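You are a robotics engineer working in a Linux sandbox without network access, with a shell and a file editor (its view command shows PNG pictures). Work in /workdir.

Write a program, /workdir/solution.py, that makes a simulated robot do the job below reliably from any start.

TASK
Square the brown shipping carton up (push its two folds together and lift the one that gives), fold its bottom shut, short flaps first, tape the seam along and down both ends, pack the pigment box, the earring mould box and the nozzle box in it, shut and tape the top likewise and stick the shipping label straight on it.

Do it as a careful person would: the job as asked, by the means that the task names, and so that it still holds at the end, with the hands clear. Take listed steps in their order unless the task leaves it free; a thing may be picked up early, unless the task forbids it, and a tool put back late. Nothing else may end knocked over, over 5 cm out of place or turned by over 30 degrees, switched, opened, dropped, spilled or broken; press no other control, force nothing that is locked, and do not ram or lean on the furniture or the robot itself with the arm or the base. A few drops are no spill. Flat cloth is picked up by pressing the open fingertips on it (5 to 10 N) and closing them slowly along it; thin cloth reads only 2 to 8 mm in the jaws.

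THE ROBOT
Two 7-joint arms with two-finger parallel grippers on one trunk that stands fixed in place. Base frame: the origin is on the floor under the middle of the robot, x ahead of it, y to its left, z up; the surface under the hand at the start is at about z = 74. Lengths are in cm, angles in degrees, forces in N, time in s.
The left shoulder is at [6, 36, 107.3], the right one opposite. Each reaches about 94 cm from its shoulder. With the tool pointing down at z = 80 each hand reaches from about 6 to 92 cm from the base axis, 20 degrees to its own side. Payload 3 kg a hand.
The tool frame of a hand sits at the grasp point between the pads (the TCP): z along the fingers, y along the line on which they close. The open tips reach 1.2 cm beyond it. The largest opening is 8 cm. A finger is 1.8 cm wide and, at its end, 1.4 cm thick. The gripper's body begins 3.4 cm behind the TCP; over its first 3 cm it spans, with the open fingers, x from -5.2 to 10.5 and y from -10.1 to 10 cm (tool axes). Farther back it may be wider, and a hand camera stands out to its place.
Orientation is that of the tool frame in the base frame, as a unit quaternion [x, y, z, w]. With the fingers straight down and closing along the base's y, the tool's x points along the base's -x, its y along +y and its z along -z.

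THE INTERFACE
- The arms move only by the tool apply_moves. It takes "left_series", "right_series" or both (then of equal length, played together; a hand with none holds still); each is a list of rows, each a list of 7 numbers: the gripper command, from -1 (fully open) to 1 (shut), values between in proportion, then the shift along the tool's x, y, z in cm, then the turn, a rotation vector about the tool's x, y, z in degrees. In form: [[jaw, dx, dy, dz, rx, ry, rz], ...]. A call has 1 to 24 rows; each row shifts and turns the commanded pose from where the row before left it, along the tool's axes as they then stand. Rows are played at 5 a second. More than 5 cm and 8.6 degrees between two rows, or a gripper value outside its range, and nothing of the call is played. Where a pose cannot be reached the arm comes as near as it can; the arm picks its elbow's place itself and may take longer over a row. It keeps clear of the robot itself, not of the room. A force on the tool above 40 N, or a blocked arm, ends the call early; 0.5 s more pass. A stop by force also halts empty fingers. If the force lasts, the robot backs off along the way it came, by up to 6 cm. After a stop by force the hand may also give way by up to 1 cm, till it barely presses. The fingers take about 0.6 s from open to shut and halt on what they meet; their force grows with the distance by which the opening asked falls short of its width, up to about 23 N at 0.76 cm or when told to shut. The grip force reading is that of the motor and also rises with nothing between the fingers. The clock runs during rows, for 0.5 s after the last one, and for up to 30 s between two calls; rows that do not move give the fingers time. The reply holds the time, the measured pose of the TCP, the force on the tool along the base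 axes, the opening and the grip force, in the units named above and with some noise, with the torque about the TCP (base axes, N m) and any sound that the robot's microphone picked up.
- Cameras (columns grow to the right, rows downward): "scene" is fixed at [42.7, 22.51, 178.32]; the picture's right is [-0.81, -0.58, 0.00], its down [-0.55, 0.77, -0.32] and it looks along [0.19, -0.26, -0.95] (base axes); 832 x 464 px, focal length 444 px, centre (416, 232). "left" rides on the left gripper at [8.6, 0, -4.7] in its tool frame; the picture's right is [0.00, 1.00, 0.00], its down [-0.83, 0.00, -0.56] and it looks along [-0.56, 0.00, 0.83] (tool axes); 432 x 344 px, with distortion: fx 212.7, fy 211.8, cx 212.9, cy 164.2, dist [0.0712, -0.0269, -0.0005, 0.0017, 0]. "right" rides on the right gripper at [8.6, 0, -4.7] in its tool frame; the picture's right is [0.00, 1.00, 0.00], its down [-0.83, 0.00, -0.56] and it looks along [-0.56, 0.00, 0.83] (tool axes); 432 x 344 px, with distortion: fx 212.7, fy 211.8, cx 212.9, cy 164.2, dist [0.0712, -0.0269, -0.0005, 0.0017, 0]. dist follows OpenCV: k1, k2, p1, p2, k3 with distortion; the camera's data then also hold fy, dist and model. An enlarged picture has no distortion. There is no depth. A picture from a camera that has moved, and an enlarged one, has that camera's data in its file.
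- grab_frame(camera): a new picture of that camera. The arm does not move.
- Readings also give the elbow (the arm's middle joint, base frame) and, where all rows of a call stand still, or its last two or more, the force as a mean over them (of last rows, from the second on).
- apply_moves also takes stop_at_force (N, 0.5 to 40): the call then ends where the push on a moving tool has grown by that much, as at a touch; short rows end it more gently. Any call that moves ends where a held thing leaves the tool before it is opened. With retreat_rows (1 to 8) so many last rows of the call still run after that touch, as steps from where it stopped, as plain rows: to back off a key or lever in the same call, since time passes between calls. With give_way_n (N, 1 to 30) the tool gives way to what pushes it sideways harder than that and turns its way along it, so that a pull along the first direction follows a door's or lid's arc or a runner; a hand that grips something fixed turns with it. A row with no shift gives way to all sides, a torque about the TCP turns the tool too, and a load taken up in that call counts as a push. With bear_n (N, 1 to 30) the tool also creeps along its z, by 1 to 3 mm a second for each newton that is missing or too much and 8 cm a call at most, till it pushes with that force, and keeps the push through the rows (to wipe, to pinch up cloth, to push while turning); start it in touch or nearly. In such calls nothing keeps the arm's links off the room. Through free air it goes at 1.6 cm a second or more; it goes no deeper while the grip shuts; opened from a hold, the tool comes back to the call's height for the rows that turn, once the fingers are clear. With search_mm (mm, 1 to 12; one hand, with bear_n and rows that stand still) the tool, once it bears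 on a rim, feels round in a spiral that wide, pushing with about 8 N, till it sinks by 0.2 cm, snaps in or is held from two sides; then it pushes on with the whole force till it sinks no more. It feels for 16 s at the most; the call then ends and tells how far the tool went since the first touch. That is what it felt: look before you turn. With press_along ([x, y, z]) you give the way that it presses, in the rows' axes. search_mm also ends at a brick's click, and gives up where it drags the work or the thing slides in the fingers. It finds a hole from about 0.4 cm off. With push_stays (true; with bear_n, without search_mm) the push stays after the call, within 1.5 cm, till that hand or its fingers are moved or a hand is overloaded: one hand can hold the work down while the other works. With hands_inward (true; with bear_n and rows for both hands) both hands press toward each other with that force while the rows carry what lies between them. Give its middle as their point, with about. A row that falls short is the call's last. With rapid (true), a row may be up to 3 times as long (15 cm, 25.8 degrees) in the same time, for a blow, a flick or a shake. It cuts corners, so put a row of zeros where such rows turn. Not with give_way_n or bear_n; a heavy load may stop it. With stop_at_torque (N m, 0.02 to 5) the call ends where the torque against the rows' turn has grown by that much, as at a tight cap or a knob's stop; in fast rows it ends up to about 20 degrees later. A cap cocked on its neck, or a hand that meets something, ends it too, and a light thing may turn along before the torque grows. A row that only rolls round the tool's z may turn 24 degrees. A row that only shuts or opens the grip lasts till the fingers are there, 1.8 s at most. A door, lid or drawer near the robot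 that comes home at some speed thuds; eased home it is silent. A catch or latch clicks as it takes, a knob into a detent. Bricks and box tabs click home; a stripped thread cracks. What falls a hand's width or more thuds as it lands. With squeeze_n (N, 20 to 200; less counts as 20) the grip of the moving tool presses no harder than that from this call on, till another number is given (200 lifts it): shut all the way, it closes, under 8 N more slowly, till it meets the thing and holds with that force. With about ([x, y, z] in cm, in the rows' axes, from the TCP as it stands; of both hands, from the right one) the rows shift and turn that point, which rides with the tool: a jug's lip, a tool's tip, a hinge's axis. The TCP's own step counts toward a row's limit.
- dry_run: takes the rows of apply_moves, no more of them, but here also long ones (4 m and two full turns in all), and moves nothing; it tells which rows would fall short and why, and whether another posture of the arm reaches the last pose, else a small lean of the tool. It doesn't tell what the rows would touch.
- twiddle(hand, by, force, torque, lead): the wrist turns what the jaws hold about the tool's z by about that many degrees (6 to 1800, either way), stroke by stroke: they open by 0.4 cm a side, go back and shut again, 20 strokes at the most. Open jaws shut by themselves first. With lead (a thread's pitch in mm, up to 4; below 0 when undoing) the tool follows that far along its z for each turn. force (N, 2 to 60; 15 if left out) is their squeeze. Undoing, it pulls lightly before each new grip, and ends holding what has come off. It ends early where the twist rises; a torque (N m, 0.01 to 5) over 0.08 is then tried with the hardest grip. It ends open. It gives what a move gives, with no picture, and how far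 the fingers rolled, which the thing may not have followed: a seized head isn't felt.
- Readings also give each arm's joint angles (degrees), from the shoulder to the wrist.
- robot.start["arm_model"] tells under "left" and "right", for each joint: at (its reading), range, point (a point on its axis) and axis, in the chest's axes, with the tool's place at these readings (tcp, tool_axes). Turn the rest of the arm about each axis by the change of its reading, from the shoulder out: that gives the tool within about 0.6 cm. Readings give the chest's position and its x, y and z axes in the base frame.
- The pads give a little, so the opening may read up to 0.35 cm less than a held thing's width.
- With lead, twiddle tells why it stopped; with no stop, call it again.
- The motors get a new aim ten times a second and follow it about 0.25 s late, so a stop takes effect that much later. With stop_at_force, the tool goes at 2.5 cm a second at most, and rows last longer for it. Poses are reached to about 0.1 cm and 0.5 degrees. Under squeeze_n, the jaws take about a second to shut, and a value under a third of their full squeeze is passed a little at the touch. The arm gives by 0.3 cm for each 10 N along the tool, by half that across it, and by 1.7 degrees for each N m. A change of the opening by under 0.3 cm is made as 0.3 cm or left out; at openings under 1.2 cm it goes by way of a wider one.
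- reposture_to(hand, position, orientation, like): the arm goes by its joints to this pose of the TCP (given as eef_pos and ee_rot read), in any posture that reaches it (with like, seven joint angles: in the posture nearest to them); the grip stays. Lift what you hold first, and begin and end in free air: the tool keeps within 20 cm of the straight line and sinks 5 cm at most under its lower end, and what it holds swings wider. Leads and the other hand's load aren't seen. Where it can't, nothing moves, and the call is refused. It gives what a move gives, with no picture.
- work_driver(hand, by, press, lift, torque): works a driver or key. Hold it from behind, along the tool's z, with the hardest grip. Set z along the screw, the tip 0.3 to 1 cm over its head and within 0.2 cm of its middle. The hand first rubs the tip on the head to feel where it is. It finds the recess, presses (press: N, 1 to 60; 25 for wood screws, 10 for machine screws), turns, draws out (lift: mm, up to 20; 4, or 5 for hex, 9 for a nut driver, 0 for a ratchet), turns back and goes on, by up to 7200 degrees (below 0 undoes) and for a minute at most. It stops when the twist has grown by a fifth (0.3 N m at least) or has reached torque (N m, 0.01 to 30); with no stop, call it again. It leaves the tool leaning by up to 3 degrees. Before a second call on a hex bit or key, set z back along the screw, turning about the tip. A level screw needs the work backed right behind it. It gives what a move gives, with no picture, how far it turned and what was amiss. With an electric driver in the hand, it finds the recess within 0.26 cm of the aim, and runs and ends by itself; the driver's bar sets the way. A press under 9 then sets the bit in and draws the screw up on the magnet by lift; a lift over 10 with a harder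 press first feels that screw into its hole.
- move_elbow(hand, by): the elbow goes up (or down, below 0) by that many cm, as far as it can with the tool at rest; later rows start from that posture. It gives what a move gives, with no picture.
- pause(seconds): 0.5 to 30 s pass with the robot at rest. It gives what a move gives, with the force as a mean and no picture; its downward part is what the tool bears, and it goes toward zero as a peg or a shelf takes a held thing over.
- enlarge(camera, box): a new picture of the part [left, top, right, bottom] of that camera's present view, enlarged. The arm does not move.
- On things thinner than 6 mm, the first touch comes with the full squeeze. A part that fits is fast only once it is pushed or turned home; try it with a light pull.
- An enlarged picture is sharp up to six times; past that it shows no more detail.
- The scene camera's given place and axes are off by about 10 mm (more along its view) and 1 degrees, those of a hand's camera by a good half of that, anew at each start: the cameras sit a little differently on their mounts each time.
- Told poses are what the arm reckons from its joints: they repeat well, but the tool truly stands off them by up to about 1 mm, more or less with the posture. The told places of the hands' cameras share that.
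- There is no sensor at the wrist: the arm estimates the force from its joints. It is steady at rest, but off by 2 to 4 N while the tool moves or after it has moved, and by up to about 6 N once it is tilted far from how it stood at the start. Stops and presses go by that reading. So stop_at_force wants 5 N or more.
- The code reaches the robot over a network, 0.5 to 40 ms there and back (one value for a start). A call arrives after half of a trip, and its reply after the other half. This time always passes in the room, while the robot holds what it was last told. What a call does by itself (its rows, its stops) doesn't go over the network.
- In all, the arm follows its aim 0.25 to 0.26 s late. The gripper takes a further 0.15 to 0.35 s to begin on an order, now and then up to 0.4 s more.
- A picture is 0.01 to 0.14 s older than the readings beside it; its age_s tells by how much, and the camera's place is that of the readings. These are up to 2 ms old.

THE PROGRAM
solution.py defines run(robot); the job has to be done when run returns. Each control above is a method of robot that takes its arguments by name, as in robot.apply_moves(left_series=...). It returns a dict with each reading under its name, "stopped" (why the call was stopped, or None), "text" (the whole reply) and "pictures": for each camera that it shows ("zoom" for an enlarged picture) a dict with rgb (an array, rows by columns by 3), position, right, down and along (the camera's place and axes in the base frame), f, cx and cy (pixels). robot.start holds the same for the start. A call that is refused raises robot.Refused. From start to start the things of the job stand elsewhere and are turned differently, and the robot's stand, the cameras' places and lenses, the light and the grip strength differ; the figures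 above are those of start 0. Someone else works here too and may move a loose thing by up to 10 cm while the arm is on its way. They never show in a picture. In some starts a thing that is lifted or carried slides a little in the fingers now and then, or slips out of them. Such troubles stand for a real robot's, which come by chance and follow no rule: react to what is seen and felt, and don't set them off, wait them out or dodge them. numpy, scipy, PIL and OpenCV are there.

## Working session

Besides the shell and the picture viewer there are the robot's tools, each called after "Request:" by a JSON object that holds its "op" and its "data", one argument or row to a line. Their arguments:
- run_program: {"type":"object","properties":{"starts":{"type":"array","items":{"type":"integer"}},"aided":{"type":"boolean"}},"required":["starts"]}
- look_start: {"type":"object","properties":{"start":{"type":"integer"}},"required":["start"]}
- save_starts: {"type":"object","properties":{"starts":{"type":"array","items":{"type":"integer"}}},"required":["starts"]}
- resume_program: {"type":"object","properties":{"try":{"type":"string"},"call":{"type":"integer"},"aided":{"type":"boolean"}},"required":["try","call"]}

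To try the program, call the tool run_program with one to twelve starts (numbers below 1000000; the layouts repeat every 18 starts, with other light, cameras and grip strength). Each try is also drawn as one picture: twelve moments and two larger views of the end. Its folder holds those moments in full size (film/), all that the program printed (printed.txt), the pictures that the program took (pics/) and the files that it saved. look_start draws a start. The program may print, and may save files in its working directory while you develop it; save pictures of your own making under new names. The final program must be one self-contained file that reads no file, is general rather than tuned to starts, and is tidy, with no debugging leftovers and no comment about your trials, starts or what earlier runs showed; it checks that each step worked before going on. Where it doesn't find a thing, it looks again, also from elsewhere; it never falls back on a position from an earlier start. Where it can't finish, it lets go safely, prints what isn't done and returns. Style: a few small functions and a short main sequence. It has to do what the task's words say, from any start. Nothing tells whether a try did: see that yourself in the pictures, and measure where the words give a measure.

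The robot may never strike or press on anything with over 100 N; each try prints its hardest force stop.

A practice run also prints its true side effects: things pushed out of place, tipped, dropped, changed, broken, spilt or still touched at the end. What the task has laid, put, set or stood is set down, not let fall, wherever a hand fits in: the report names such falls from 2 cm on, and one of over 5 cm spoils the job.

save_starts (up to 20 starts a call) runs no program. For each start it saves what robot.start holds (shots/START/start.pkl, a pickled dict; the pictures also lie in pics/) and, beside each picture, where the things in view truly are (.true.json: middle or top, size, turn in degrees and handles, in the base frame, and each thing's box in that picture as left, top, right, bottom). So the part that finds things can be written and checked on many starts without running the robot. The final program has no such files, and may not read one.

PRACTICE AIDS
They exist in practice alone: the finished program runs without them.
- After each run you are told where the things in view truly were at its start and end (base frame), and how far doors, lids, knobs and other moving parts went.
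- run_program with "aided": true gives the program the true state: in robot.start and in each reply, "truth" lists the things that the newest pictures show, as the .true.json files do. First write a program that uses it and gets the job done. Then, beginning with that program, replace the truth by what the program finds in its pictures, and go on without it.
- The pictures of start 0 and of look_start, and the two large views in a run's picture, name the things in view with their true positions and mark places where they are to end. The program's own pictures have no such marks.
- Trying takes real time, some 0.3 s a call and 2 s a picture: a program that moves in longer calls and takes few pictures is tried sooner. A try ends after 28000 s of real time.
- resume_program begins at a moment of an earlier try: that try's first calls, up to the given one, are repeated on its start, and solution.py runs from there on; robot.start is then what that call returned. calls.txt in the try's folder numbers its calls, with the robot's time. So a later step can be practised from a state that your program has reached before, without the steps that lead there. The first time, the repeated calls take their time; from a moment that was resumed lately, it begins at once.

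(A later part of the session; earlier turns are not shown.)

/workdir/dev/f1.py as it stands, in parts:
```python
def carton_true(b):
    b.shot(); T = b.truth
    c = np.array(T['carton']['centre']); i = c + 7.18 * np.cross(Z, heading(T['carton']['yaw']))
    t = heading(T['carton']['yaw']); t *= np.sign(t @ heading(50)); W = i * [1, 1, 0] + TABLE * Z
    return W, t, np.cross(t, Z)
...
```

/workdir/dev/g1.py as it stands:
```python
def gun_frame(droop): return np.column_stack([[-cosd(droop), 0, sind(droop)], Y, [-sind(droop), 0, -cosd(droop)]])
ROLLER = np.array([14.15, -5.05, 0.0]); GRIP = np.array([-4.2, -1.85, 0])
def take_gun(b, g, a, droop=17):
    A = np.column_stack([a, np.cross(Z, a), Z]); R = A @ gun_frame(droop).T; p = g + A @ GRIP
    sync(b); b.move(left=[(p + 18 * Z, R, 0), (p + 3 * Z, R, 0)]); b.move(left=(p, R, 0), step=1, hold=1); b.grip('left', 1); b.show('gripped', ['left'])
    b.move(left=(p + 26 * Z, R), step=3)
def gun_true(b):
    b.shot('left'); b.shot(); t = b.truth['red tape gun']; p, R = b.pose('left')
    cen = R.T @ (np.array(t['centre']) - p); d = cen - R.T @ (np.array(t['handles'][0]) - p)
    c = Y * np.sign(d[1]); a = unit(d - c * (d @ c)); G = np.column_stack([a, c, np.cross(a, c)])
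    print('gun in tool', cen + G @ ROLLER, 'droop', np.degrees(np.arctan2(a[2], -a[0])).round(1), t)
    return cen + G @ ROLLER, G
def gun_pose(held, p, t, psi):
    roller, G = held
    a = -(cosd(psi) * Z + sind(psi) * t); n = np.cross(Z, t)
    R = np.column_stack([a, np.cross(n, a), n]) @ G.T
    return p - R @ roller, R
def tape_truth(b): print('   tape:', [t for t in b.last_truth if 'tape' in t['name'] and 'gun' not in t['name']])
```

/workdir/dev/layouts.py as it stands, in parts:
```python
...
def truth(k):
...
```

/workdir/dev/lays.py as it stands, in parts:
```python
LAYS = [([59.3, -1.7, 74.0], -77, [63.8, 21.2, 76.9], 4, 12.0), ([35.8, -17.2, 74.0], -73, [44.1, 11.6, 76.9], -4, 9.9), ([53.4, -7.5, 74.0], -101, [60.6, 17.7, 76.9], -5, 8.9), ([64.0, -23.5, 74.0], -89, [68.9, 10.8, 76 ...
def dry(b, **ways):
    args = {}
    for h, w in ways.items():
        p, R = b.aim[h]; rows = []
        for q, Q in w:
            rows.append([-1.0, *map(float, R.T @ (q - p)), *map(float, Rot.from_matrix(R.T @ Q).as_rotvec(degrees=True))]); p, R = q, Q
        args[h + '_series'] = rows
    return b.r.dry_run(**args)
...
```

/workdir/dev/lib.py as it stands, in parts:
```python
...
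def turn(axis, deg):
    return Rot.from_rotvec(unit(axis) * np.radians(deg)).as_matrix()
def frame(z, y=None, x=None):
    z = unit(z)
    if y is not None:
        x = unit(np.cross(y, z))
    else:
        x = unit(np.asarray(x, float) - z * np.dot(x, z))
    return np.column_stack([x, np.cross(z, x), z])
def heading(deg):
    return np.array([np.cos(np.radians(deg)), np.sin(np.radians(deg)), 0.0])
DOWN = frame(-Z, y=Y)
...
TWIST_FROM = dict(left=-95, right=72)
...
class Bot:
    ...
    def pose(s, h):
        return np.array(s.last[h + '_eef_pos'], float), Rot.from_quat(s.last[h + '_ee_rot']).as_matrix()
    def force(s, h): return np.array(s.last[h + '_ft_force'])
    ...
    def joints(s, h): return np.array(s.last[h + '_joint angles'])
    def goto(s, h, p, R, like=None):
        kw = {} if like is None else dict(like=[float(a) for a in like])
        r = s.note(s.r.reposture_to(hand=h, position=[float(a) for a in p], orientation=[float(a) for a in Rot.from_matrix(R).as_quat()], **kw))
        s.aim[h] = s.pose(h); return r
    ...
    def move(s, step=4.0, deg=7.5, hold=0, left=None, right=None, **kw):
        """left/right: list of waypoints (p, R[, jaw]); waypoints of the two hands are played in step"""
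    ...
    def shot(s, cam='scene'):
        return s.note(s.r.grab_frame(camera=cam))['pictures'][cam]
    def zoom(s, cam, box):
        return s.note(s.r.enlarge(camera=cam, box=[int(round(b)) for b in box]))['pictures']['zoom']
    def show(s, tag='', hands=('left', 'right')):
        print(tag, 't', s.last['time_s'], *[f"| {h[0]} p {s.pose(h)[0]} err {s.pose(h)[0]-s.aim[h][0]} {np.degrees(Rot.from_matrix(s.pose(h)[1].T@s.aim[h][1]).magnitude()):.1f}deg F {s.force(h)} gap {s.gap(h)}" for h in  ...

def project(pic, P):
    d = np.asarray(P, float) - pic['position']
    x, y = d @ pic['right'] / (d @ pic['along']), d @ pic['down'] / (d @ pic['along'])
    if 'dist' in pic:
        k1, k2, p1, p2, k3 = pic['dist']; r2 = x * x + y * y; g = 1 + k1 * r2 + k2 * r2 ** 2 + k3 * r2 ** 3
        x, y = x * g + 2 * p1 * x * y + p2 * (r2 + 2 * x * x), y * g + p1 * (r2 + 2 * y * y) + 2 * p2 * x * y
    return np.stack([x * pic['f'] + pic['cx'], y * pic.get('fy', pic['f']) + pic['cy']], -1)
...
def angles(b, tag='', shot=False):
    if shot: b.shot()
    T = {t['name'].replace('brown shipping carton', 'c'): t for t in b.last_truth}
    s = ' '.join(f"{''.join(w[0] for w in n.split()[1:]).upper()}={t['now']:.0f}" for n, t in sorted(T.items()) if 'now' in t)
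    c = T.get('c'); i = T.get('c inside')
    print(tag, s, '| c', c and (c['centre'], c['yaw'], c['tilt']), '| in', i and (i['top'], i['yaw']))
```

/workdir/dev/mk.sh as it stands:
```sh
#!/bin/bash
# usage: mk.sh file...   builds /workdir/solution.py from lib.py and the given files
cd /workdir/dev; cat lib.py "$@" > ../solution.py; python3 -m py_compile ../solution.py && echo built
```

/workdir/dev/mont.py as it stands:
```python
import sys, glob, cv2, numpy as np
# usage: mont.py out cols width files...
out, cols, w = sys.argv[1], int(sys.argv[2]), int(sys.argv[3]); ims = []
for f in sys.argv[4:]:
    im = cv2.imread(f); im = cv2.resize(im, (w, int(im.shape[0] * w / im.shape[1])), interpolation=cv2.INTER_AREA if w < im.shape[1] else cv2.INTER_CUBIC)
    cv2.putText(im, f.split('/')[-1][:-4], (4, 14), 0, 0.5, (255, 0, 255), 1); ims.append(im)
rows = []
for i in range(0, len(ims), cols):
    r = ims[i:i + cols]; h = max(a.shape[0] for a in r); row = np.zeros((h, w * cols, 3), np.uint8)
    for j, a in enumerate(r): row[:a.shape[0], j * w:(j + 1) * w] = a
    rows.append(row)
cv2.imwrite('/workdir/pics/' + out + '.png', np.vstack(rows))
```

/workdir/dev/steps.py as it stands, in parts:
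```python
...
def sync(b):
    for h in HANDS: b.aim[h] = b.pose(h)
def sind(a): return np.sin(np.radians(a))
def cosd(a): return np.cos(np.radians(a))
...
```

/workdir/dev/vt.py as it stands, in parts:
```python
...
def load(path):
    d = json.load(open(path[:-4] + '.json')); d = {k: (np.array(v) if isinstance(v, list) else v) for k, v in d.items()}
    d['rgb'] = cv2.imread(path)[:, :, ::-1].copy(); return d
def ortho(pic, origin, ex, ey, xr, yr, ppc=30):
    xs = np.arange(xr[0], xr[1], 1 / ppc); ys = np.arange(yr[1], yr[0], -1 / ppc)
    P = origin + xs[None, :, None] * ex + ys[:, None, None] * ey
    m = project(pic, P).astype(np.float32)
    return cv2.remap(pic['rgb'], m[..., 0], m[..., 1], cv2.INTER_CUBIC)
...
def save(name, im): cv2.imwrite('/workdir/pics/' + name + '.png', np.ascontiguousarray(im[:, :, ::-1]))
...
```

```bash
cd /workdir/dev; cat >> g1.py <<'E'
def look_at(b, h, P, half):
    pic = b.shot(h); x, y = project(pic, P); H, Wd = pic['rgb'].shape[:2]
    x = np.clip(x, half, Wd - half); y = np.clip(y, half * .8, H - half * .8)
    return b.zoom(h, [x - half, y - half * .8, x + half, y + half * .8])
E
cat > e14.py <<'E'
def run(robot):
    b = Bot(robot); T = b.truth; TWIST_FROM['left'] = 60
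    W, t, s = carton_true(b); top = W + 17.55 * Z; held = gun_true(b)
    b.move(right=([50, -42, 108], DOWN))
    def G(dt, dz, psi): return gun_pose(held, top + dt * t + dz * Z, t, psi)
    b.move(left=G(-14, 6, 0), deg=5, hold=2); b.show('up', ['left']); print(b.joints('left')); held = gun_true(b)
    b.move(left=G(-13.5, -5, 0), step=2, hold=2); b.show('before', ['left']); print(b.joints('left'))
    R = turn(t, 12) @ frame(-Z, x=t); sync(b)
    def right(dt, ds, h, jaw=-.3): return top + dt * t + ds * s + h * Z - 1.2 * R[:, 2], R, jaw
    R = frame(-Z, x=t)
    b.move(right=[right(7, 10, 14), right(7, 0, 12), right(7, 0, 6)]); b.move(right=right(7, 0, -1), step=.7, hold=2); b.show('pressed'); angles(b, shot=True)
    def log(tag):
        p, Q = b.pose('left'); w = p + Q @ held[0] - top; F = b.force('left')
        print(tag, 'roller t,s,z', np.array([w @ t, w @ s, w[2]]), 'F', np.array([F @ t, F @ s, F[2]]), 'FR', b.force('right'))
    for d in (-12, -11.7, -11.5, -11.3, -11.1):
        b.move(left=G(d, -5, 0), step=.5, hold=3); log(d)
    angles(b, shot=True); tape_truth(b)
    for z in (-4, -2, 0):
        b.move(left=G(d, z, 0), step=.5, hold=3); log(z)
    angles(b, shot=True); tape_truth(b); look_at(b, 'scene', top - 10 * t, 60)
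    b.move(left=[G(-10.2 - 1.0 * cosd(a), 1.0 * sind(a) - .2, 0) for a in (30, 60, 90)], step=.5, hold=3); log('rim')
    for d in (-8, -5):
        b.move(left=G(d, .7, 0), step=.5, hold=3); log(d)
    angles(b, shot=True); tape_truth(b); look_at(b, 'scene', top - 10 * t, 60)
    print([x['name'] for x in b.last_truth])
E
./mk.sh steps.py f1.py g1.py e14.py
```

```text
built
```

Request:
{"op": "resume_program", "data": {
  "try": "042_start0",
  "call": 101,
  "aided": true
}}

```text
start 0: the program ran to its end; ended at 235 s after 31 calls; force stops 0; side effects: po carton back bottom is still touched; po carton front bottom is still touched; po gun is still touched; picture: runs/043_start0/film.png
truly, at the start (base frame, cm): brown shipping carton middle [59.3, -1.7, 74.2], turned -77.0 degrees; pigment box middle [82.2, -18.5, 75.7], turned 136.0 degrees; brown shipping carton inside top [55.0, -2.7, 81.3], turned -77.0 degrees; earring mould box middle [79.6, -34.5, 75.5], turned -104.0 degrees; nozzle box middle [77.2, 0.9, 75.4], turned -175.0 degrees; shipping label middle [67.2, 40.7, 81.5], turned -118.0 degrees; brown shipping carton back bottom flap middle [54.0, -17.3, 75.1], turned to 0.0 degrees (shut 90.0, open 0.0); brown shipping carton back wall middle [62.4, -15.4, 75.1], turned to 178.0 degrees (shut 90.0, open 0.0); brown shipping carton back top flap middle [70.8, -13.5, 75.1], turned to 0.0 degrees (shut 90.0, open 0.0); red tape gun middle [63.8, 21.2, 76.9], turned 4.0 degrees; brown shipping carton front bottom flap middle [50.9, -3.6, 74.2], turned to 0.0 degrees (shut 90.0, open 0.0); brown shipping carton left bottom flap middle [50.6, -0.6, 74.8], turned to 0.0 degrees (shut 90.0, open 0.0); brown shipping carton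 left wall middle [58.7, 1.2, 74.8], turned to 2.0 degrees (shut 90.0, open 0.0); brown shipping carton left top flap middle [66.7, 3.0, 74.8], turned to 0.0 degrees (shut 90.0, open 0.0); brown shipping carton front top flap middle [67.8, 0.2, 74.2], turned to 0.0 degrees (shut 90.0, open 0.0); label feeder middle [70.3, 39.0, 77.7], turned -118.0 degrees
truly, at the end (base frame, cm): brown shipping carton middle [59.2, -3.2, 86.1], turned -164.0 degrees; pigment box middle [82.2, -18.5, 75.7], turned 136.0 degrees; brown shipping carton inside top [61.2, -10.0, 90.6], turned -164.0 degrees; nozzle box middle [77.2, 0.9, 75.4], turned -175.0 degrees; shipping label middle [67.2, 40.7, 81.5], turned -118.0 degrees; brown shipping carton left bottom flap middle [67.4, -8.2, 90.8], turned to 89.7 degrees (shut 90.0, open 0.0); red tape gun middle [43.7, -14.7, 100.2], turned 37.0 degrees; brown shipping carton left wall middle [70.9, -7.2, 86.1], turned to 89.2 degrees (shut 90.0, open 0.0); brown shipping carton front bottom flap middle [60.2, -6.6, 91.2], turned to 90.0 degrees (shut 90.0, open 0.0); brown shipping carton back bottom flap middle [62.0, -13.6, 91.2], turned to 90.0 degrees (shut 90.0, open 0.0); brown shipping carton back wall middle [63.0, -17.0, 86.1], turned to 90.7 degrees (shut 90.0, open 0.0); brown shipping carton right bottom flap middle [54.8, -12.0, 90.8], turned to 89.7 degrees (shut 90.0, open 0.0); brown shipping carton left top flap middle [70.9, -7.2, 77.9], turned to -0.0 degrees (shut 90.0, open 0.0); brown shipping carton front top flap middle [59.2, -3.2, 77.5], turned to 0.8 degrees (shut 90.0, open 0.0); brown shipping carton right wall middle [51.3, -13.0, 86.1], turned to 89.2 degrees (shut 90.0, open 0.0); brown shipping carton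 right top flap middle [51.3, -12.9, 77.9], turned to 0.0 degrees (shut 90.0, open 0.0)
truly, parts that move: brown shipping carton back bottom flap turns from 90 (shut) to 0 (open) degrees: 0 at the start, 0 to 90 on the way, 90 at the end; brown shipping carton back wall turns from 90 (shut) to 0 (open) degrees: 178 at the start, 90.7 to 178 on the way, 90.7 at the end; brown shipping carton back top flap turns from 90 (shut) to 0 (open) degrees: 0 at the start, 0 to 1.4 on the way, 1 at the end; brown shipping carton front bottom flap turns from 90 (shut) to 0 (open) degrees: 0 at the start, 0 to 90 on the way, 90 at the end; brown shipping carton left bottom flap turns from 90 (shut) to 0 (open) degrees: 0 at the start, 0 to 89.7 on the way, 89.7 at the end; brown shipping carton left wall turns from 90 (shut) to 0 (open) degrees: 2 at the start, 2 to 89.2 on the way, 89.2 at the end; brown shipping carton left top flap turns from 90 (shut) to 0 (open) degrees: 0 at the start, 0 to 0 on the way, -0 at the end; brown shipping carton front top flap turns from 90 (shut) to 0 (open) degrees: 0 at the start, 0 to 0.8 on the way, 0.8 at the end
oller t,s,z [-13.05   0.07  -5.33] F [ 1.7  -0.17 -2.3 ] FR [-0.3 -0.6 11.2]
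-11.5 roller t,s,z [-13.05   0.07  -5.33] F [ 1.89 -0.11 -2.5 ] FR [-0.3 -0.6 11.2]
-11.3 roller t,s,z [-13.05   0.07  -5.33] F [ 1.87 -0.02 -2.5 ] FR [-0.3 -0.6 11.2]
-11.1 roller t,s,z [-13.04   0.06  -5.33] F [ 1.77 -0.04 -2.5 ] FR [-0.3 -0.6 11.1]
 BBF=90 BTF=1 BW=91 FBF=90 FTF=1 LBF=90 LTF=-0 LW=89 RBF=90 RW=89 | c ([59.2, -3.2, 86.1], -164.0, 90) | in ([61.2, -10.0, 90.6], -164.0)
   tape: []
  >> left hand out of reach, approached as far as the arm can: row 1 (row 1: the arm would meet the other arm; short by 0.5 cm and 0.0 degrees)
-4 roller t,s,z [-13.04   0.06  -5.33] F [ 1.73 -0.26 -2.6 ] FR [-0.3 -0.6 11.2]
  >> left hand out of reach, approached as far as the arm can: row 1 (row 1: the arm would meet the other arm; short by 0.5 cm and 0.0 degrees)
-2 roller t,s,z [-13.03   0.06  -5.33] F [ 1.77 -0.04 -2.6 ] FR [-0.3 -0.6 11.2]
  >> left hand out of reach, approached as far as the arm can: row 1 (row 1: the arm would meet the other arm; short by 0.5 cm and 0.0 degrees)
0 roller t,s,z [-13.03   0.06  -5.33] F [ 1.8  -0.14 -2.5 ] FR [-0.3 -0.6 11.3]
 BBF=90 BTF=1 BW=91 FBF=90 FTF=1 LBF=90 LTF=-0 LW=89 RBF=90 RW=89 | c ([59.2, -3.2, 86.1], -164.0, 90) | in ([61.2, -10.0, 90.6], -164.0)
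   tape: []
rim roller t,s,z [-13.03   0.06  -5.33] F [ 1.82 -0.24 -2.4 ] FR [-0.2 -0.5 11.1]
  >> left hand out of reach, approached as far as the arm can: row 1 (row 1: the arm would meet the other arm; short by 0.4 cm and 0.0 degrees)
-8 roller t,s,z [-13.04   0.06  -5.33] F [ 1.82 -0.24 -2.5 ] FR [-0.2 -0.5 11.1]
  >> left hand out of reach, approached as far as the arm can: row 1 (row 1: the arm would meet the other arm; short by 0.5 cm and 0.0 degrees)
-5 roller t,s,z [-13.03   0.06  -5.33] F [ 1.73 -0.26 -2.5 ] FR [-0.1 -0.6 11.1]
 BBF=90 BTF=1 BW=91 FBF=90 FTF=1 LBF=90 LTF=-0 LW=89 RBF=90 RW=89 | c ([59.2, -3.2, 86.1], -164.0, 90) | in ([61.2, -10.0, 90.6], -164.0)
   tape: []
['brown shipping carton', 'pigment box', 'brown shipping carton inside', 'nozzle box', 'shipping label', 'brown shipping carton left bottom flap', 'red tape gun', 'brown shipping carton left wall', 'brown shipping carton front bottom flap', 'brown shipping carton back bottom flap', 'brown shipping carton back wall', 'brown shipping carton right bottom flap', 'brown shipping carton left top flap', 'brown shipping carton front top flap', 'brown shipping carton back top flap', 'brown shipping carton right wall']
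```

```bash
cd /workdir; head -14 runs/043_start0/printed.txt | cut -c1-330; ls runs/043_start0/pics | grep png; sed -n '102,120p' runs/043_start0/calls.txt | tr '\n' ';'
```

```text
  >> taken
gun in tool [-17.45  -3.34   5.66] droop 18.0 {'name': 'red tape gun', 'centre': [64.0, 21.6, 102.7], 'size': [30.7, 12.5, 5.8], 'yaw': 12.0, 'tilt': 2, 'foot_top_z': [99.2, 106.2], 'handles': [[55.2, 18.0, 103.0]]}
up t 210.6 | l p [ 44.6  -14.53 115.42] err [ 0.09 -0.18 -0.47] 0.9deg F [ 0.2  0.4 -3.7] gap 2.2
[-14.1  -6.4  64.6 123.8 116.7  28.   57.4]
gun in tool [-17.15  -3.3    5.95] droop 18.8 {'name': 'red tape gun', 'centre': [43.0, -15.1, 111.4], 'size': [30.7, 12.5, 5.8], 'yaw': -5.0, 'tilt': 90, 'foot_top_z': [95.9, 126.8], 'handles': [[44.6, -14.6, 120.7]]}
before t 212.8 | l p [ 45.18 -14.19 104.26] err [ 0.18 -0.11 -0.44] 0.8deg F [ 2.2  0.5 -4.5] gap 2.2
[-10.3  15.2  62.5 123.5 131.7  22.9  24. ]
pressed t 223.4 | l p [ 45.15 -14.18 104.27] err [-0.03  0.01  0.01] 0.0deg F [ 1.7  0.3 -2.7] gap 2.2 | r p [68.17 -7.95 92.65] err [0.15 0.07 0.9 ] 0.4deg F [-0.3 -0.7 11.2] gap 5.09
 BBF=90 BTF=1 BW=91 FBF=90 FTF=1 LBF=90 LTF=-0 LW=89 RBF=90 RW=89 | c ([59.2, -3.2, 86.1], -164.0, 90) | in ([61.2, -10.0, 90.6], -164.0)
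  >> left hand out of reach, approached as far as the arm can: row 1 (row 1: the arm would meet the other arm; short by 0.4 cm and 0.0 degrees)
-12 roller t,s,z [-13.03   0.06  -5.33] F [ 1.8  -0.14 -2.4 ] FR [-0.3 -0.7 11.2]
-11.7 roller t,s,z [-13.05   0.07  -5.33] F [ 1.7  -0.17 -2.3 ] FR [-0.3 -0.6 11.2]
-11.5 roller t,s,z [-13.05   0.07  -5.33] F [ 1.89 -0.11 -2.5 ] FR [-0.3 -0.6 11.2]
-11.3 roller t,s,z [-13.05   0.07  -5.33] F [ 1.87 -0.02 -2.5 ] FR [-0.3 -0.6 11.2]
134_scene.png
135_scene.png
136_left.png
137_scene.png
141_left.png
142_scene.png
148_scene.png
154_scene.png
158_scene.png
159_scene.png
160_zoom.png
164_scene.png
165_scene.png
166_zoom.png
102 200.4 s grab_frame;103 200.4 s grab_frame;104 200.4 s grab_frame;105 204.0 s apply_moves;106 209.3 s apply_moves;107 210.6 s apply_moves;108 210.6 s grab_frame;109 210.6 s grab_frame;110 212.8 s apply_moves;111 218.2 s apply_moves;112 220.1 s apply_moves;113 223.4 s apply_moves;114 223.4 s grab_frame;115 224.1 s apply_moves;116 225.4 s apply_moves;117 226.8 s apply_moves;118 228.1 s apply_moves;119 229.4 s apply_moves;120 229.4 s grab_frame;
```

View /workdir/runs/043_start0/film.png

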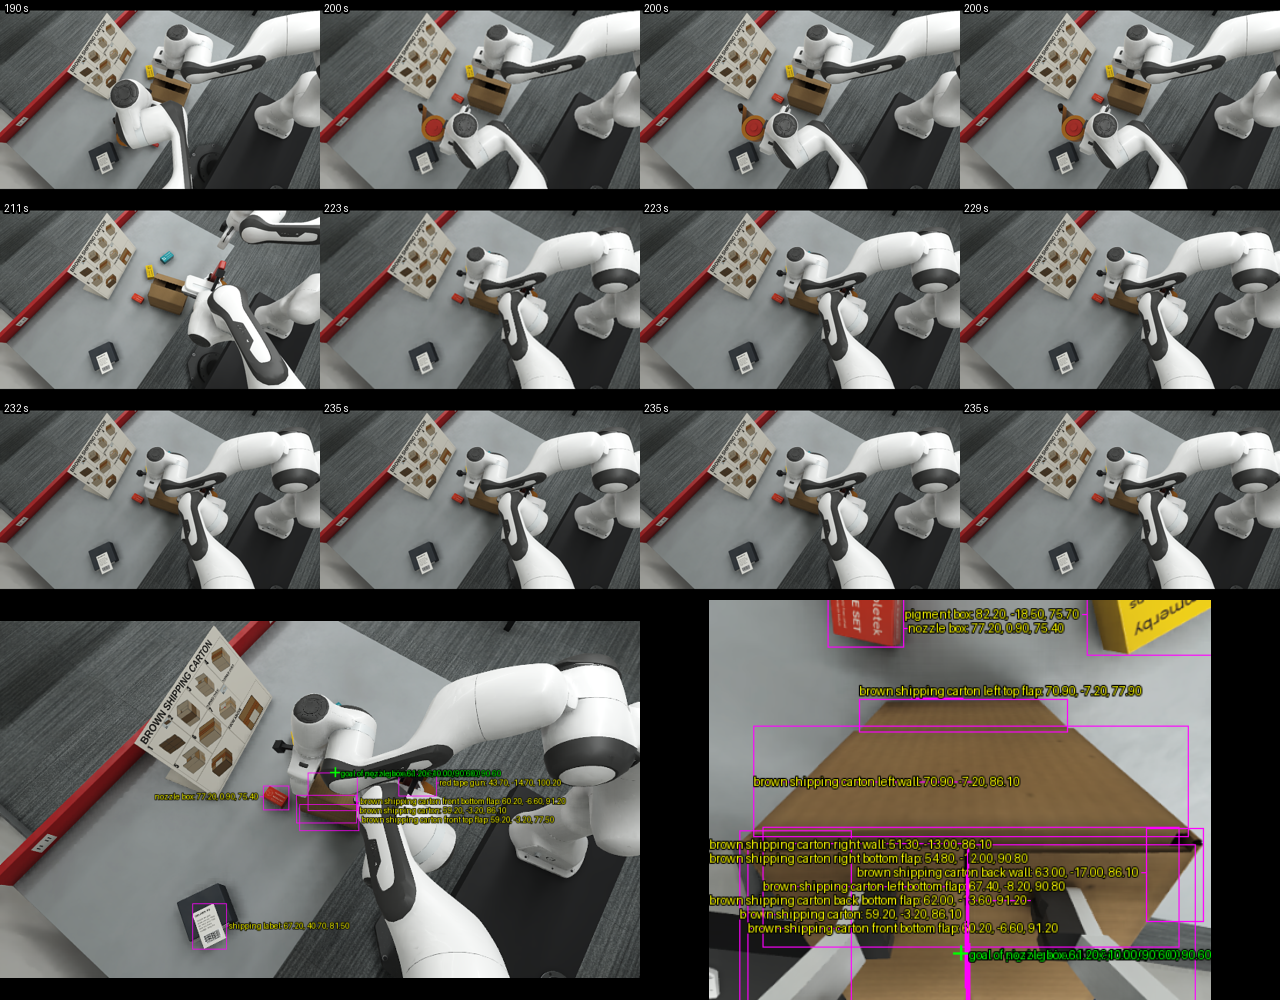

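```bash
cd /workdir/dev; cat layouts.py | head -40
```

```text
import json,numpy as np
def truth(k):
    T={}
    for cam in ('scene','left','right'):
        d=json.load(open(f'/workdir/shots/{k}/pics/000_{cam}.true.json'))
        for t in (d if isinstance(d,list) else d.get('things',d)): T[t['name'].replace('brown shipping ','')]=t
    if 'carton' not in T:
        i=T['carton inside']; y=np.radians(i['yaw']); T['carton']=dict(centre=[i['top'][0]-4.4*np.sin(y),i['top'][1]+4.4*np.cos(y),74.2],yaw=i['yaw'])
    return T
```

```bash
cd /workdir/dev; cat > plan.py <<'E'
from lib import *
from layouts import truth
import vt, pickle
def rect(c, yaw, a, b, off=(0,0)):
    u=heading(yaw); v=np.cross(Z,u); c=np.array(c,float)+off[0]*u+off[1]*v
    return np.array([c+sa*a/2*u+sb*b/2*v for sa,sb in ((1,1),(1,-1),(-1,-1),(-1,1))])
tiles=[]
for k in range(18):
    T=truth(k); pic=vt.load(f'/workdir/shots/{k}/pics/000_scene.png'); ppc=2.6
    im=vt.ortho(pic,np.array([0,0,74.]),-Y,X,(-55,65),(10,110),ppc)
    px=lambda P:np.int32(np.round(np.c_[(-P[:,1]+55)*ppc,(110-P[:,0])*ppc]))
    for n,t in T.items():
        if n=='carton': cv2.polylines(im,[px(rect(t['centre'],t['yaw'],34,24.5,(7,0)))],True,(0,255,0),1)
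        elif 'size' in t and 'centre' in t: cv2.polylines(im,[px(rect(t['centre'],t['yaw'],*t['size'][:2]))],True,(255,0,255),1)
    for x in range(20,110,20): cv2.putText(im,str(x),(0,int((110-x)*ppc)),0,.35,(255,255,0),1); cv2.line(im,(0,int((110-x)*ppc)),(8,int((110-x)*ppc)),(255,255,0))
    for y in (-36,0,36): cv2.circle(im,(int((55-y)*ppc),im.shape[0]-3),3,(255,255,0),-1)
    cv2.putText(im,str(k),(20,14),0,.5,(0,255,255),2); tiles.append(im)
vt.save('m',np.vstack([np.hstack(tiles[i:i+6]) for i in (0,6,12)]))
E
python3 plan.py
```

```text
(no output)
```

View /workdir/pics/m.png

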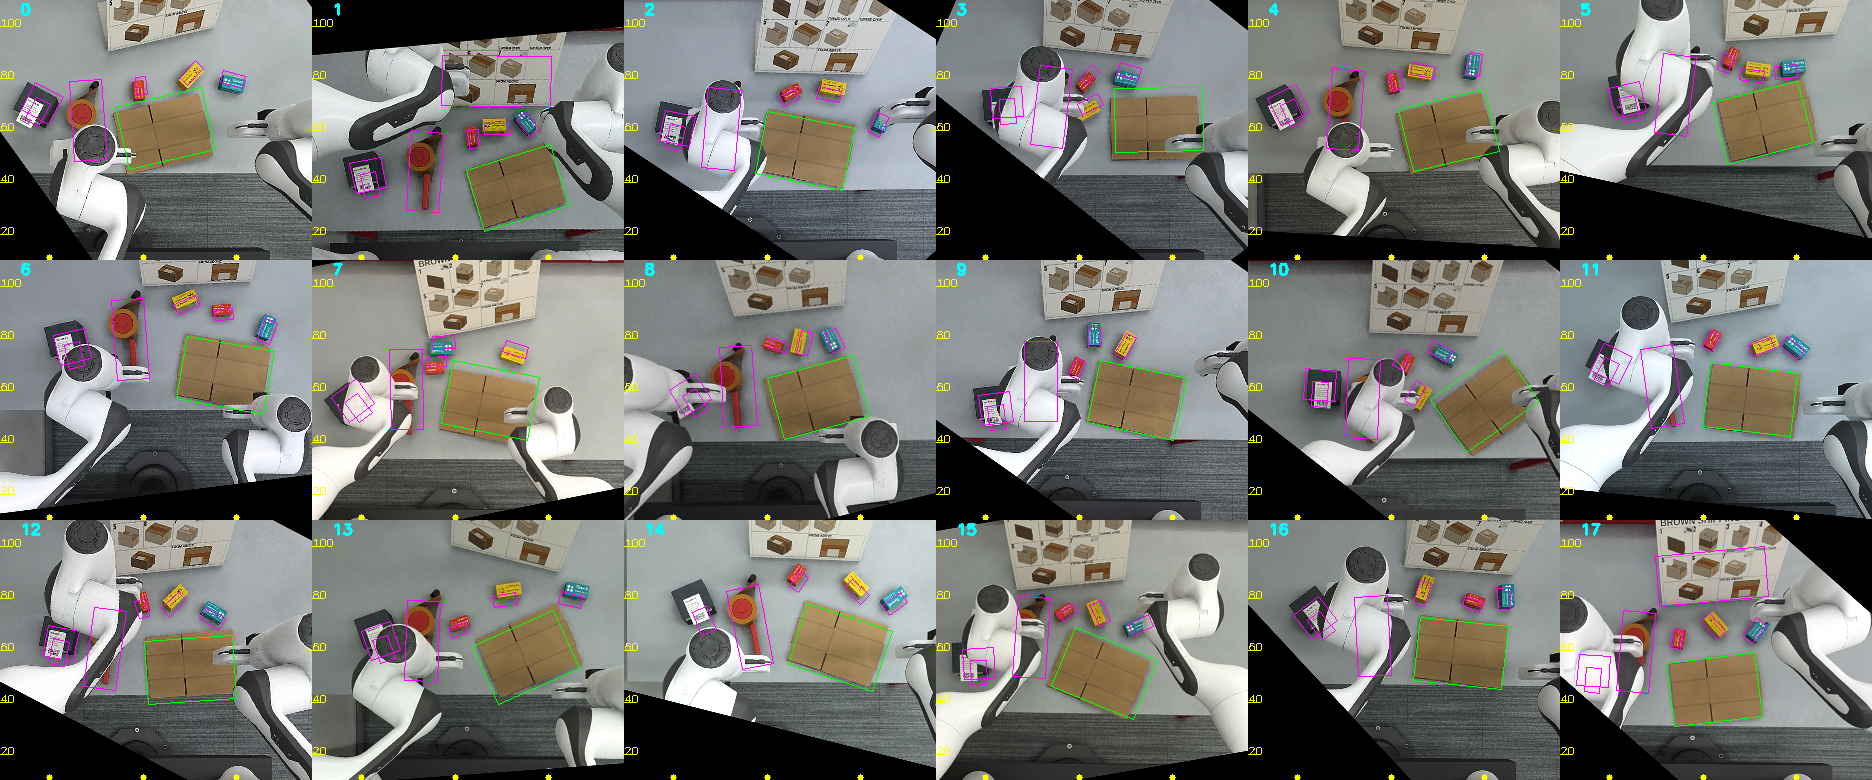

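```bash
cd /workdir/dev; cat > e15.py <<'E'
def run(robot):
    b = Bot(robot); held = (np.array([-17.3, -3.4, 5.85]), gun_frame(18.5))
    b.goto('left', [35, 60, 110], DOWN)
    def stroke(W, t, top, g, a):
        P = W + top * Z; A = np.column_stack([a, np.cross(Z, a), Z]); R = A @ gun_frame(17).T; p = g + A @ GRIP
        G = lambda dt, dz, psi: gun_pose(held, P + dt * t + dz * Z, t, psi)
        return [(p + 25 * Z, R), (p, R), (p + 28 * Z, R), G(-5, 10, 15), G(-13, 3, 10), G(-11.5, -5, 10), G(-11, 1, 10), G(10, 1, 20), G(11.5, 0, 52), G(11.5, -5, 52), G(12.5, -5, 30), G(13, 8, 20)]
    for hd in (195, 180, 165, 150, 135):
      for top in (17.5, 10.9):
        out = []
        for k in range(18):
            c, yaw, g, ga, shift = LAYS[k]; W = np.array(c) + 4 * heading(yaw)
            txt = dry(b, right=stroke(W, heading(hd), top, np.array(g), heading(ga)))['text']
            if not txt.startswith('every'):
                import re
                out.append(f"{k}:" + ','.join(re.findall(r'row (\d+)', txt)[:3]) + ('B' if 'body' in txt else '') + ('J' if 'joint' in txt else ''))
                last = txt
        print(hd, top, len(out), ' '.join(out))
    print(last[:500])
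E
./mk.sh steps.py g1.py lays.py e15.py
```

```text
built
```

Request:
{"op": "run_program", "data": {
  "starts": [0],
  "aided": true
}}

```text
start 0: the program ran to its end; ended at 4 s after 181 calls; force stops 0; side effects: none; picture: runs/044_start0/film.png
truly, at the start (base frame, cm): brown shipping carton middle [59.3, -1.7, 74.2], turned -77.0 degrees; pigment box middle [82.2, -18.5, 75.7], turned 136.0 degrees; brown shipping carton inside top [55.0, -2.7, 81.3], turned -77.0 degrees; earring mould box middle [79.6, -34.5, 75.5], turned -104.0 degrees; nozzle box middle [77.2, 0.9, 75.4], turned -175.0 degrees; shipping label middle [67.2, 40.7, 81.5], turned -118.0 degrees; brown shipping carton back bottom flap middle [54.0, -17.3, 75.1], turned to 0.0 degrees (shut 90.0, open 0.0); brown shipping carton back wall middle [62.4, -15.4, 75.1], turned to 178.0 degrees (shut 90.0, open 0.0); brown shipping carton back top flap middle [70.8, -13.5, 75.1], turned to 0.0 degrees (shut 90.0, open 0.0); red tape gun middle [63.8, 21.2, 76.9], turned 4.0 degrees; brown shipping carton front bottom flap middle [50.9, -3.6, 74.2], turned to 0.0 degrees (shut 90.0, open 0.0); brown shipping carton left bottom flap middle [50.6, -0.6, 74.8], turned to 0.0 degrees (shut 90.0, open 0.0); brown shipping carton left wall middle [58.7, 1.2, 74.8], turned to 2.0 degrees (shut 90.0, open 0.0); brown shipping carton left top flap middle [66.7, 3.0, 74.8], turned to 0.0 degrees (shut 90.0, open 0.0); brown shipping carton front top flap middle [67.8, 0.2, 74.2], turned to 0.0 degrees (shut 90.0, open 0.0); label feeder middle [70.3, 39.0, 77.7], turned -118.0 degrees
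truly, at the end (base frame, cm): brown shipping carton middle [59.3, -1.7, 74.2], turned -77.0 degrees; pigment box middle [82.2, -18.5, 75.7], turned 136.0 degrees; brown shipping carton inside top [55.0, -2.7, 81.3], turned -77.0 degrees; earring mould box middle [79.6, -34.5, 75.5], turned -104.0 degrees; nozzle box middle [77.2, 0.9, 75.4], turned -175.0 degrees; shipping label middle [67.2, 40.7, 81.5], turned -118.0 degrees; brown shipping carton back bottom flap middle [54.0, -17.3, 75.1], turned to 0.0 degrees (shut 90.0, open 0.0); brown shipping carton back wall middle [62.4, -15.4, 75.1], turned to 178.0 degrees (shut 90.0, open 0.0); brown shipping carton back top flap middle [70.8, -13.5, 75.1], turned to 0.0 degrees (shut 90.0, open 0.0); brown shipping carton front bottom flap middle [50.9, -3.6, 74.2], turned to 0.0 degrees (shut 90.0, open 0.0); brown shipping carton left bottom flap middle [50.6, -0.6, 74.8], turned to 0.0 degrees (shut 90.0, open 0.0); brown shipping carton left wall middle [58.7, 1.2, 74.8], turned to 2.0 degrees (shut 90.0, open 0.0); brown shipping carton front top flap middle [67.8, 0.2, 74.2], turned to 0.0 degrees (shut 90.0, open 0.0); brown shipping carton left top flap middle [66.7, 3.0, 74.8], turned to 0.0 degrees (shut 90.0, open 0.0)
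truly, parts that move: brown shipping carton back bottom flap turns from 90 (shut) to 0 (open) degrees: 0 at the start, 0 to 0 on the way, 0 at the end; brown shipping carton back wall turns from 90 (shut) to 0 (open) degrees: 178 at the start, 178 to 178 on the way, 178 at the end; brown shipping carton back top flap turns from 90 (shut) to 0 (open) degrees: 0 at the start, 0 to 0 on the way, 0 at the end; brown shipping carton front bottom flap turns from 90 (shut) to 0 (open) degrees: 0 at the start, 0 to 0 on the way, 0 at the end; brown shipping carton left bottom flap turns from 90 (shut) to 0 (open) degrees: 0 at the start, 0 to 0 on the way, 0 at the end; brown shipping carton left wall turns from 90 (shut) to 0 (open) degrees: 2 at the start, 2 to 2 on the way, 2 at the end; brown shipping carton left top flap turns from 90 (shut) to 0 (open) degrees: 0 at the start, 0 to 0 on the way, 0 at the end; brown shipping carton front top flap turns from 90 (shut) to 0 (open) degrees: 0 at the start, 0 to 0 on the way, 0 at the end
195 17.5 5 1:9,9B 2:9,9J 12:9,9J 15:9,9J 17:9,9J
195 10.9 5 1:8,8B 2:9,9J 12:9,9J 15:9,9J 17:9,9B
180 17.5 11 1:8,8J 2:9,9B 4:9,9J 8:9,9J 9:9,9J 11:9,9J 12:9,9J 13:9,9J 15:10,10B 16:9,9J 17:10,10J
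180 10.9 9 1:8,8J 2:9,9B 4:9,9J 8:9,9J 9:9,9J 11:9,9J 12:9,9J 13:9,9J 17:9,9B
165 17.5 8 1:8,8J 8:10,10B 9:10,10B 10:9,9J 12:9,9B 13:9,9J 15:10,10J 17:10,10J
165 10.9 10 1:8,8J 2:10,10B 8:9,9B 9:9,9B 10:9,9J 12:9,9B 13:9,9B 15:9,9J 16:9,9B 17:9,9J
150 17.5 13 0:9,9B 1:8,8J 2:10,10J 4:10,10J 5:10,10J 7:10,10J 8:10,10J 9:10,10J 10:9,9B 11:10,10J 12:10,10J 13:10,10J 15:10,10J
150 10.9 14 0:9,9J 1:8,8B 2:9,9J 4:9,9J 5:9,9J 7:9,9J 8:9,9J 9:9,9J 10:9,9B 11:9,9J 12:9,9J 13:9,9B 15:9,9J 17:10,10B
135 17.5 17 0:9,9B 1:9,9B 2:9,9B 3:10,10J 4:9,9B 5:10,10B 6:10,10J 7:9,9B 8:9,9B 9:10,10B 10:9,9J 11:9,9B 13:10,10J 14:10,10J 15:9,9B 16:10,10J 17:9,9B
135 10.9 18 0:9,9B 1:8,8B 2:9,9B 3:9,9J 4:9,9J 5:9,9J 6:9,9J 7:9,9B 8:9,9B 9:9,9J 10:9,9J 11:9,9B 12:10,10J 13:9,9J 14:9,9J 15:9,9B 16:9,9J 17:9,9B
right hand would fall short: row 9, 10, 11, 12 (row 9: the arm would meet the robot's body; short by 11.9 cm and 32.0 degrees; another posture of the arm reaches the last pose)
```

```bash
cd /workdir/dev; sed -i "s/def take_gun(b, g, a, droop=17):/def take_gun(b, g, a, droop=17, h='right'):/; s/sync(b); b.move(left=\[(p + 18 \* Z, R, 0), (p + 3 \* Z, R, 0)\]); b.move(left=(p, R, 0), step=1, hold=1); b.grip('left', 1); b.show('gripped', \['left'\])/sync(b); b.move(right=[(p + 30 * Z, R, 0), (p + 3 * Z, R, 0)]); b.move(right=(p, R, 0), step=1, hold=1); b.grip(h, 1); b.show('gripped', [h])/; s/b.move(left=(p + 26 \* Z, R), step=3)/b.move(right=(p + 30 * Z, R), step=3)/; s/b.shot('left'); b.shot(); t = b.truth\['red tape gun'\]; p, R = b.pose('left')/b.shot('right'); b.shot(); t = b.truth['red tape gun']; p, R = b.pose('right')/; s/.round(1), t)/.round(1))/" g1.py
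cat > e14.py <<'E'
def run(robot):
    b = Bot(robot); T = b.truth
    W, t, s = carton_true(b); top = W + 17.55 * Z; t, s = -t, -s     # s: toward the left hand
    b.move(left=([45, 50, 110], DOWN))
    take_gun(b, np.array([64.1, 21.7, 76.9]), heading(12)); held = gun_true(b)
    def G(dt, dz, psi): return gun_pose(held, top + dt * t + dz * Z, t, psi)
    b.move(right=[G(-5, 14, 15), G(-14, 6, 10)], deg=5, hold=2); b.show('up', ['right']); print(b.joints('right')); held = gun_true(b)
    b.move(right=G(-13.5, -5, 10), step=2, hold=2); b.show('before', ['right']); print(b.joints('right'))
    R = frame(-Z, x=t); sync(b)
    def left(dt, ds, h, jaw=-.3): return top + dt * t + ds * s + h * Z - 1.2 * R[:, 2], R, jaw
    b.move(left=[left(7, 10, 14), left(7, 0, 12), left(7, 0, 6)]); b.shot('left'); b.move(left=left(7, 0, -1), step=.7, hold=2); b.show('pressed'); angles(b, shot=True)
    def log(tag):
        p, Q = b.pose('right'); w = p + Q @ held[0] - top; F = b.force('right')
        print(tag, 'roller t,s,z', np.array([w @ t, w @ s, w[2]]), 'F', np.array([F @ t, F @ s, F[2]]), 'FL', b.force('left'))
    for d in (-12, -11.6, -11.3, -11.0, -10.7):
        b.move(right=G(d, -5, 10), step=.5, hold=3); log(d)
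    angles(b, shot=True); tape_truth(b)
    for z in (-4, -2, 0):
        b.move(right=G(d, z, 10), step=.5, hold=3); log(z)
    angles(b, shot=True); tape_truth(b); look_at(b, 'scene', top - 10 * t, 60)
    b.move(right=[G(-10.2 - .6 * cosd(a), .8 * sind(a) - .2, 10) for a in (30, 60, 90)], step=.5, hold=3); log('rim')
    for d in (-8, -5):
        b.move(right=G(d, .6, 10), step=.5, hold=3); log(d)
    angles(b, shot=True); tape_truth(b); look_at(b, 'scene', top - 10 * t, 60); b.shot('left')
E
./mk.sh steps.py f1.py g1.py e14.py
```

```text
built
```

Request:
{"op": "resume_program", "data": {
  "try": "038_start0",
  "call": 93,
  "aided": true
}}

```text
start 0: the program ran to its end; ended at 237 s after 36 calls; force stops 0; side effects: po carton back bottom is still touched; po carton front bottom is still touched; po gun is still touched; picture: runs/045_start0/film.png
truly, at the start (base frame, cm): brown shipping carton middle [59.3, -1.7, 74.2], turned -77.0 degrees; pigment box middle [82.2, -18.5, 75.7], turned 136.0 degrees; brown shipping carton inside top [55.0, -2.7, 81.3], turned -77.0 degrees; earring mould box middle [79.6, -34.5, 75.5], turned -104.0 degrees; nozzle box middle [77.2, 0.9, 75.4], turned -175.0 degrees; shipping label middle [67.2, 40.7, 81.5], turned -118.0 degrees; brown shipping carton back bottom flap middle [54.0, -17.3, 75.1], turned to 0.0 degrees (shut 90.0, open 0.0); brown shipping carton back wall middle [62.4, -15.4, 75.1], turned to 178.0 degrees (shut 90.0, open 0.0); brown shipping carton back top flap middle [70.8, -13.5, 75.1], turned to 0.0 degrees (shut 90.0, open 0.0); red tape gun middle [63.8, 21.2, 76.9], turned 4.0 degrees; brown shipping carton front bottom flap middle [50.9, -3.6, 74.2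], turned to 0.0 degrees (shut 90.0, open 0.0); brown shipping carton left bottom flap middle [50.6, -0.6, 74.8], turned to 0.0 degrees (shut 90.0, open 0.0); brown shipping carton left wall middle [58.7, 1.2, 74.8], turned to 2.0 degrees (shut 90.0, open 0.0); brown shipping carton left top flap middle [66.7, 3.0, 74.8], turned to 0.0 degrees (shut 90.0, open 0.0); brown shipping carton front top flap middle [67.8, 0.2, 74.2], turned to 0.0 degrees (shut 90.0, open 0.0); label feeder middle [70.3, 39.0, 77.7], turned -118.0 degrees
truly, at the end (base frame, cm): brown shipping carton middle [59.4, -2.9, 86.1], turned -165.0 degrees; brown shipping carton inside top [61.2, -9.8, 90.6], turned -165.0 degrees; earring mould box middle [79.6, -34.5, 75.5], turned -104.0 degrees; nozzle box middle [77.2, 0.9, 75.4], turned -175.0 degrees; shipping label middle [67.2, 40.7, 81.5], turned -118.0 degrees; brown shipping carton right bottom flap middle [54.8, -11.6, 90.8], turned to 90.0 degrees (shut 90.0, open 0.0); red tape gun middle [70.5, -7.3, 107.6], turned 14.0 degrees; brown shipping carton right wall middle [51.3, -12.5, 86.1], turned to 89.2 degrees (shut 90.0, open 0.0); brown shipping carton back bottom flap middle [62.0, -13.3, 91.2], turned to 90.2 degrees (shut 90.0, open 0.0); brown shipping carton front bottom flap middle [60.3, -6.3, 91.2], turned to 90.3 degrees (shut 90.0, open 0.0); brown shipping carton back wall middle [63.0, -16.8, 86.1], turned to 90.8 degrees (shut 90.0, open 0.0); brown shipping carton left bottom flap middle [67.5, -8.1, 90.8], turned to 90.0 degrees (shut 90.0, open 0.0); brown shipping carton right top flap middle [51.3, -12.5, 77.9], turned to 0.0 degrees (shut 90.0, open 0.0); brown shipping carton back top flap middle [63.0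, -16.7, 77.5], turned to 0.7 degrees (shut 90.0, open 0.0); brown shipping carton left wall middle [71.0, -7.2, 86.1], turned to 89.2 degrees (shut 90.0, open 0.0); brown shipping carton front top flap middle [59.4, -2.9, 77.5], turned to 1.1 degrees (shut 90.0, open 0.0)
truly, parts that move: brown shipping carton back bottom flap turns from 90 (shut) to 0 (open) degrees: 0 at the start, 0 to 90.2 on the way, 90.2 at the end; brown shipping carton back wall turns from 90 (shut) to 0 (open) degrees: 178 at the start, 90.8 to 178 on the way, 90.8 at the end; brown shipping carton back top flap turns from 90 (shut) to 0 (open) degrees: 0 at the start, 0 to 1.4 on the way, 0.7 at the end; brown shipping carton front bottom flap turns from 90 (shut) to 0 (open) degrees: 0 at the start, 0 to 90.3 on the way, 90.3 at the end; brown shipping carton left bottom flap turns from 90 (shut) to 0 (open) degrees: 0 at the start, 0 to 90 on the way, 90 at the end; brown shipping carton left wall turns from 90 (shut) to 0 (open) degrees: 2 at the start, 2 to 89.3 on the way, 89.2 at the end; brown shipping carton left top flap turns from 90 (shut) to 0 (open) degrees: 0 at the start, 0 to 0 on the way, -0 at the end; brown shipping carton front top flap turns from 90 (shut) to 0 (open) degrees: 0 at the start, 0 to 1.1 on the way, 1.1 at the end
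  >> taken
gripped t 200.6 | r p [60.47 19.   76.95] err [ 0.09 -0.02  0.05] 0.2deg F [1.5 0.9 0.5] gap 2.2
gun in tool [-17.29  -3.3    5.82] droop 18.4
up t 210.2 | r p [ 74.86  -6.29 116.09] err [-0.01 -0.03  0.  ] 0.2deg F [-0.1  0.9 -0.5] gap 2.2
[ 7.  37.7  2.2 68.  70.5 87.6 63.5]
gun in tool [-17.42  -3.35   5.64] droop 18.0
before t 212.3 | r p [ 74.46  -6.39 105.21] err [ 0.05 -0.09  0.05] 0.2deg F [ 0.5  1.2 -1.4] gap 2.2
[ 8.2 42.   0.7 74.9 72.6 84.4 52.9]
pressed t 219.6 | l p [ 54.74 -11.72  92.43] err [ 0.24 -0.07  0.68] 0.4deg F [-2.1  0.5 12.3] gap 5.09 | r p [ 74.45  -6.35 105.22] err [-0.01  0.04  0.01] 0.1deg F [ 0.6  0.6 -0.1] gap 2.2
 BBF=90 BW=91 FBF=90 FTF=1 LBF=90 LW=89 RBF=90 RTF=0 RW=89 | c ([59.4, -2.9, 86.1], -165.0, 90) | in ([61.3, -9.8, 90.6], -165.0)
-12 roller t,s,z [-12.03   0.11  -4.94] F [-1.07  0.13 -1.8 ] FL [-2.   0.2 12.5]
-11.6 roller t,s,z [-11.63   0.14  -5.  ] F [-2.22 -0.6  -1.5 ] FL [-2.1  0.3 12.2]
-11.3 roller t,s,z [-11.46   0.03  -5.01] F [-2.72  0.1  -1.6 ] FL [-2.2  0.5 12.4]
-11.0 roller t,s,z [-11.44  -0.04  -4.93] F [-4.49  0.14 -0.7 ] FL [-2.2  0.5 12.4]
  >> heard: rip
-10.7 roller t,s,z [-11.24  -0.05  -4.96] F [-4.66  0.41  0.5 ] FL [-2.3  0.3 12.5]
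 BBF=90 BW=91 FBF=90 FTF=1 LBF=90 LW=89 RBF=90 RTF=0 RW=89 | c ([59.4, -2.9, 86.1], -165.0, 90) | in ([61.3, -9.8, 90.6], -165.0)
   tape: []
-4 roller t,s,z [-11.21  -0.07  -4.03] F [-4.01  0.68 -1.8 ] FL [-2.3  0.3 12.4]
  >> heard: rip, rip
-2 roller t,s,z [-11.11  -0.02  -1.99] F [-3.89  0.61 -1.9 ] FL [-2.4  0.4 12.3]
0 roller t,s,z [-10.91   0.03   0.05] F [-2.53  1.7   0.7 ] FL [-2.1  0.3 12.3]
 BBF=90 BW=91 FBF=90 FTF=1 LBF=90 LW=89 RBF=90 RTF=0 RW=89 | c ([59.4, -2.9, 86.1], -165.0, 90) | in ([61.3, -9.8, 90.6], -165.0)
   tape: []
  >> heard: rip
rim roller t,s,z [-10.45   0.02   0.69] F [-3.31  0.77  0.7 ] FL [-2.1  0.4 12.2]
-8 roller t,s,z [-8.61  0.15  0.82] F [-5.71  0.85  6.4 ] FL [-2.1  0.1 12.2]
  >> right hand out of reach, approached as far as the arm can: row 4 (row 4: the arm would meet the other arm; short by 0.5 cm and 0.0 degrees)
-5 roller t,s,z [-6.83  0.07  1.03] F [-4.18  1.68  9.9 ] FL [-1.   0.  11.5]
 BBF=90 BTF=1 BW=91 FBF=90 LBF=90 LW=89 RBF=90 RTF=0 RW=89 | c ([59.4, -2.9, 86.1], -165.0, 90) | in ([61.2, -9.8, 90.6], -165.0)
   tape: []
```

```bash
cd /workdir
ls runs/045_start0/pics | grep png; sed -n '94,200p' runs/045_start0/calls.txt | tr '\n' ';'; f=$(ls runs/045_start0/pics/*zoom.png); l=$(ls runs/045_start0/pics/*left.png | tail -2); python3 dev/mont.py m 2 600 $f $l
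```

```text
124_scene.png
125_scene.png
132_right.png
133_scene.png
136_right.png
137_scene.png
140_left.png
142_scene.png
148_scene.png
152_scene.png
153_scene.png
154_zoom.png
158_scene.png
159_scene.png
160_zoom.png
161_left.png
94 190.0 s grab_frame;95 193.1 s apply_moves;96 197.6 s apply_moves;97 198.9 s apply_moves;98 200.6 s apply_moves;99 203.2 s apply_moves;100 203.2 s grab_frame;101 203.2 s grab_frame;102 208.5 s apply_moves;103 210.2 s apply_moves;104 210.2 s grab_frame;105 210.2 s grab_frame;106 212.3 s apply_moves;107 216.7 s apply_moves;108 216.7 s grab_frame;109 219.6 s apply_moves;110 219.6 s grab_frame;111 221.5 s apply_moves;112 222.8 s apply_moves;113 224.2 s apply_moves;114 225.5 s apply_moves;115 226.8 s apply_moves;116 226.8 s grab_frame;117 228.3 s apply_moves;118 230.2 s apply_moves;119 232.2 s apply_moves;120 232.2 s grab_frame;121 232.2 s grab_frame;122 232.2 s enlarge;123 233.9 s apply_moves;124 236.1 s apply_moves;125 237.4 s apply_moves;126 237.4 s grab_frame;127 237.4 s grab_frame;128 237.4 s enlarge;129 237.4 s grab_frame;
```

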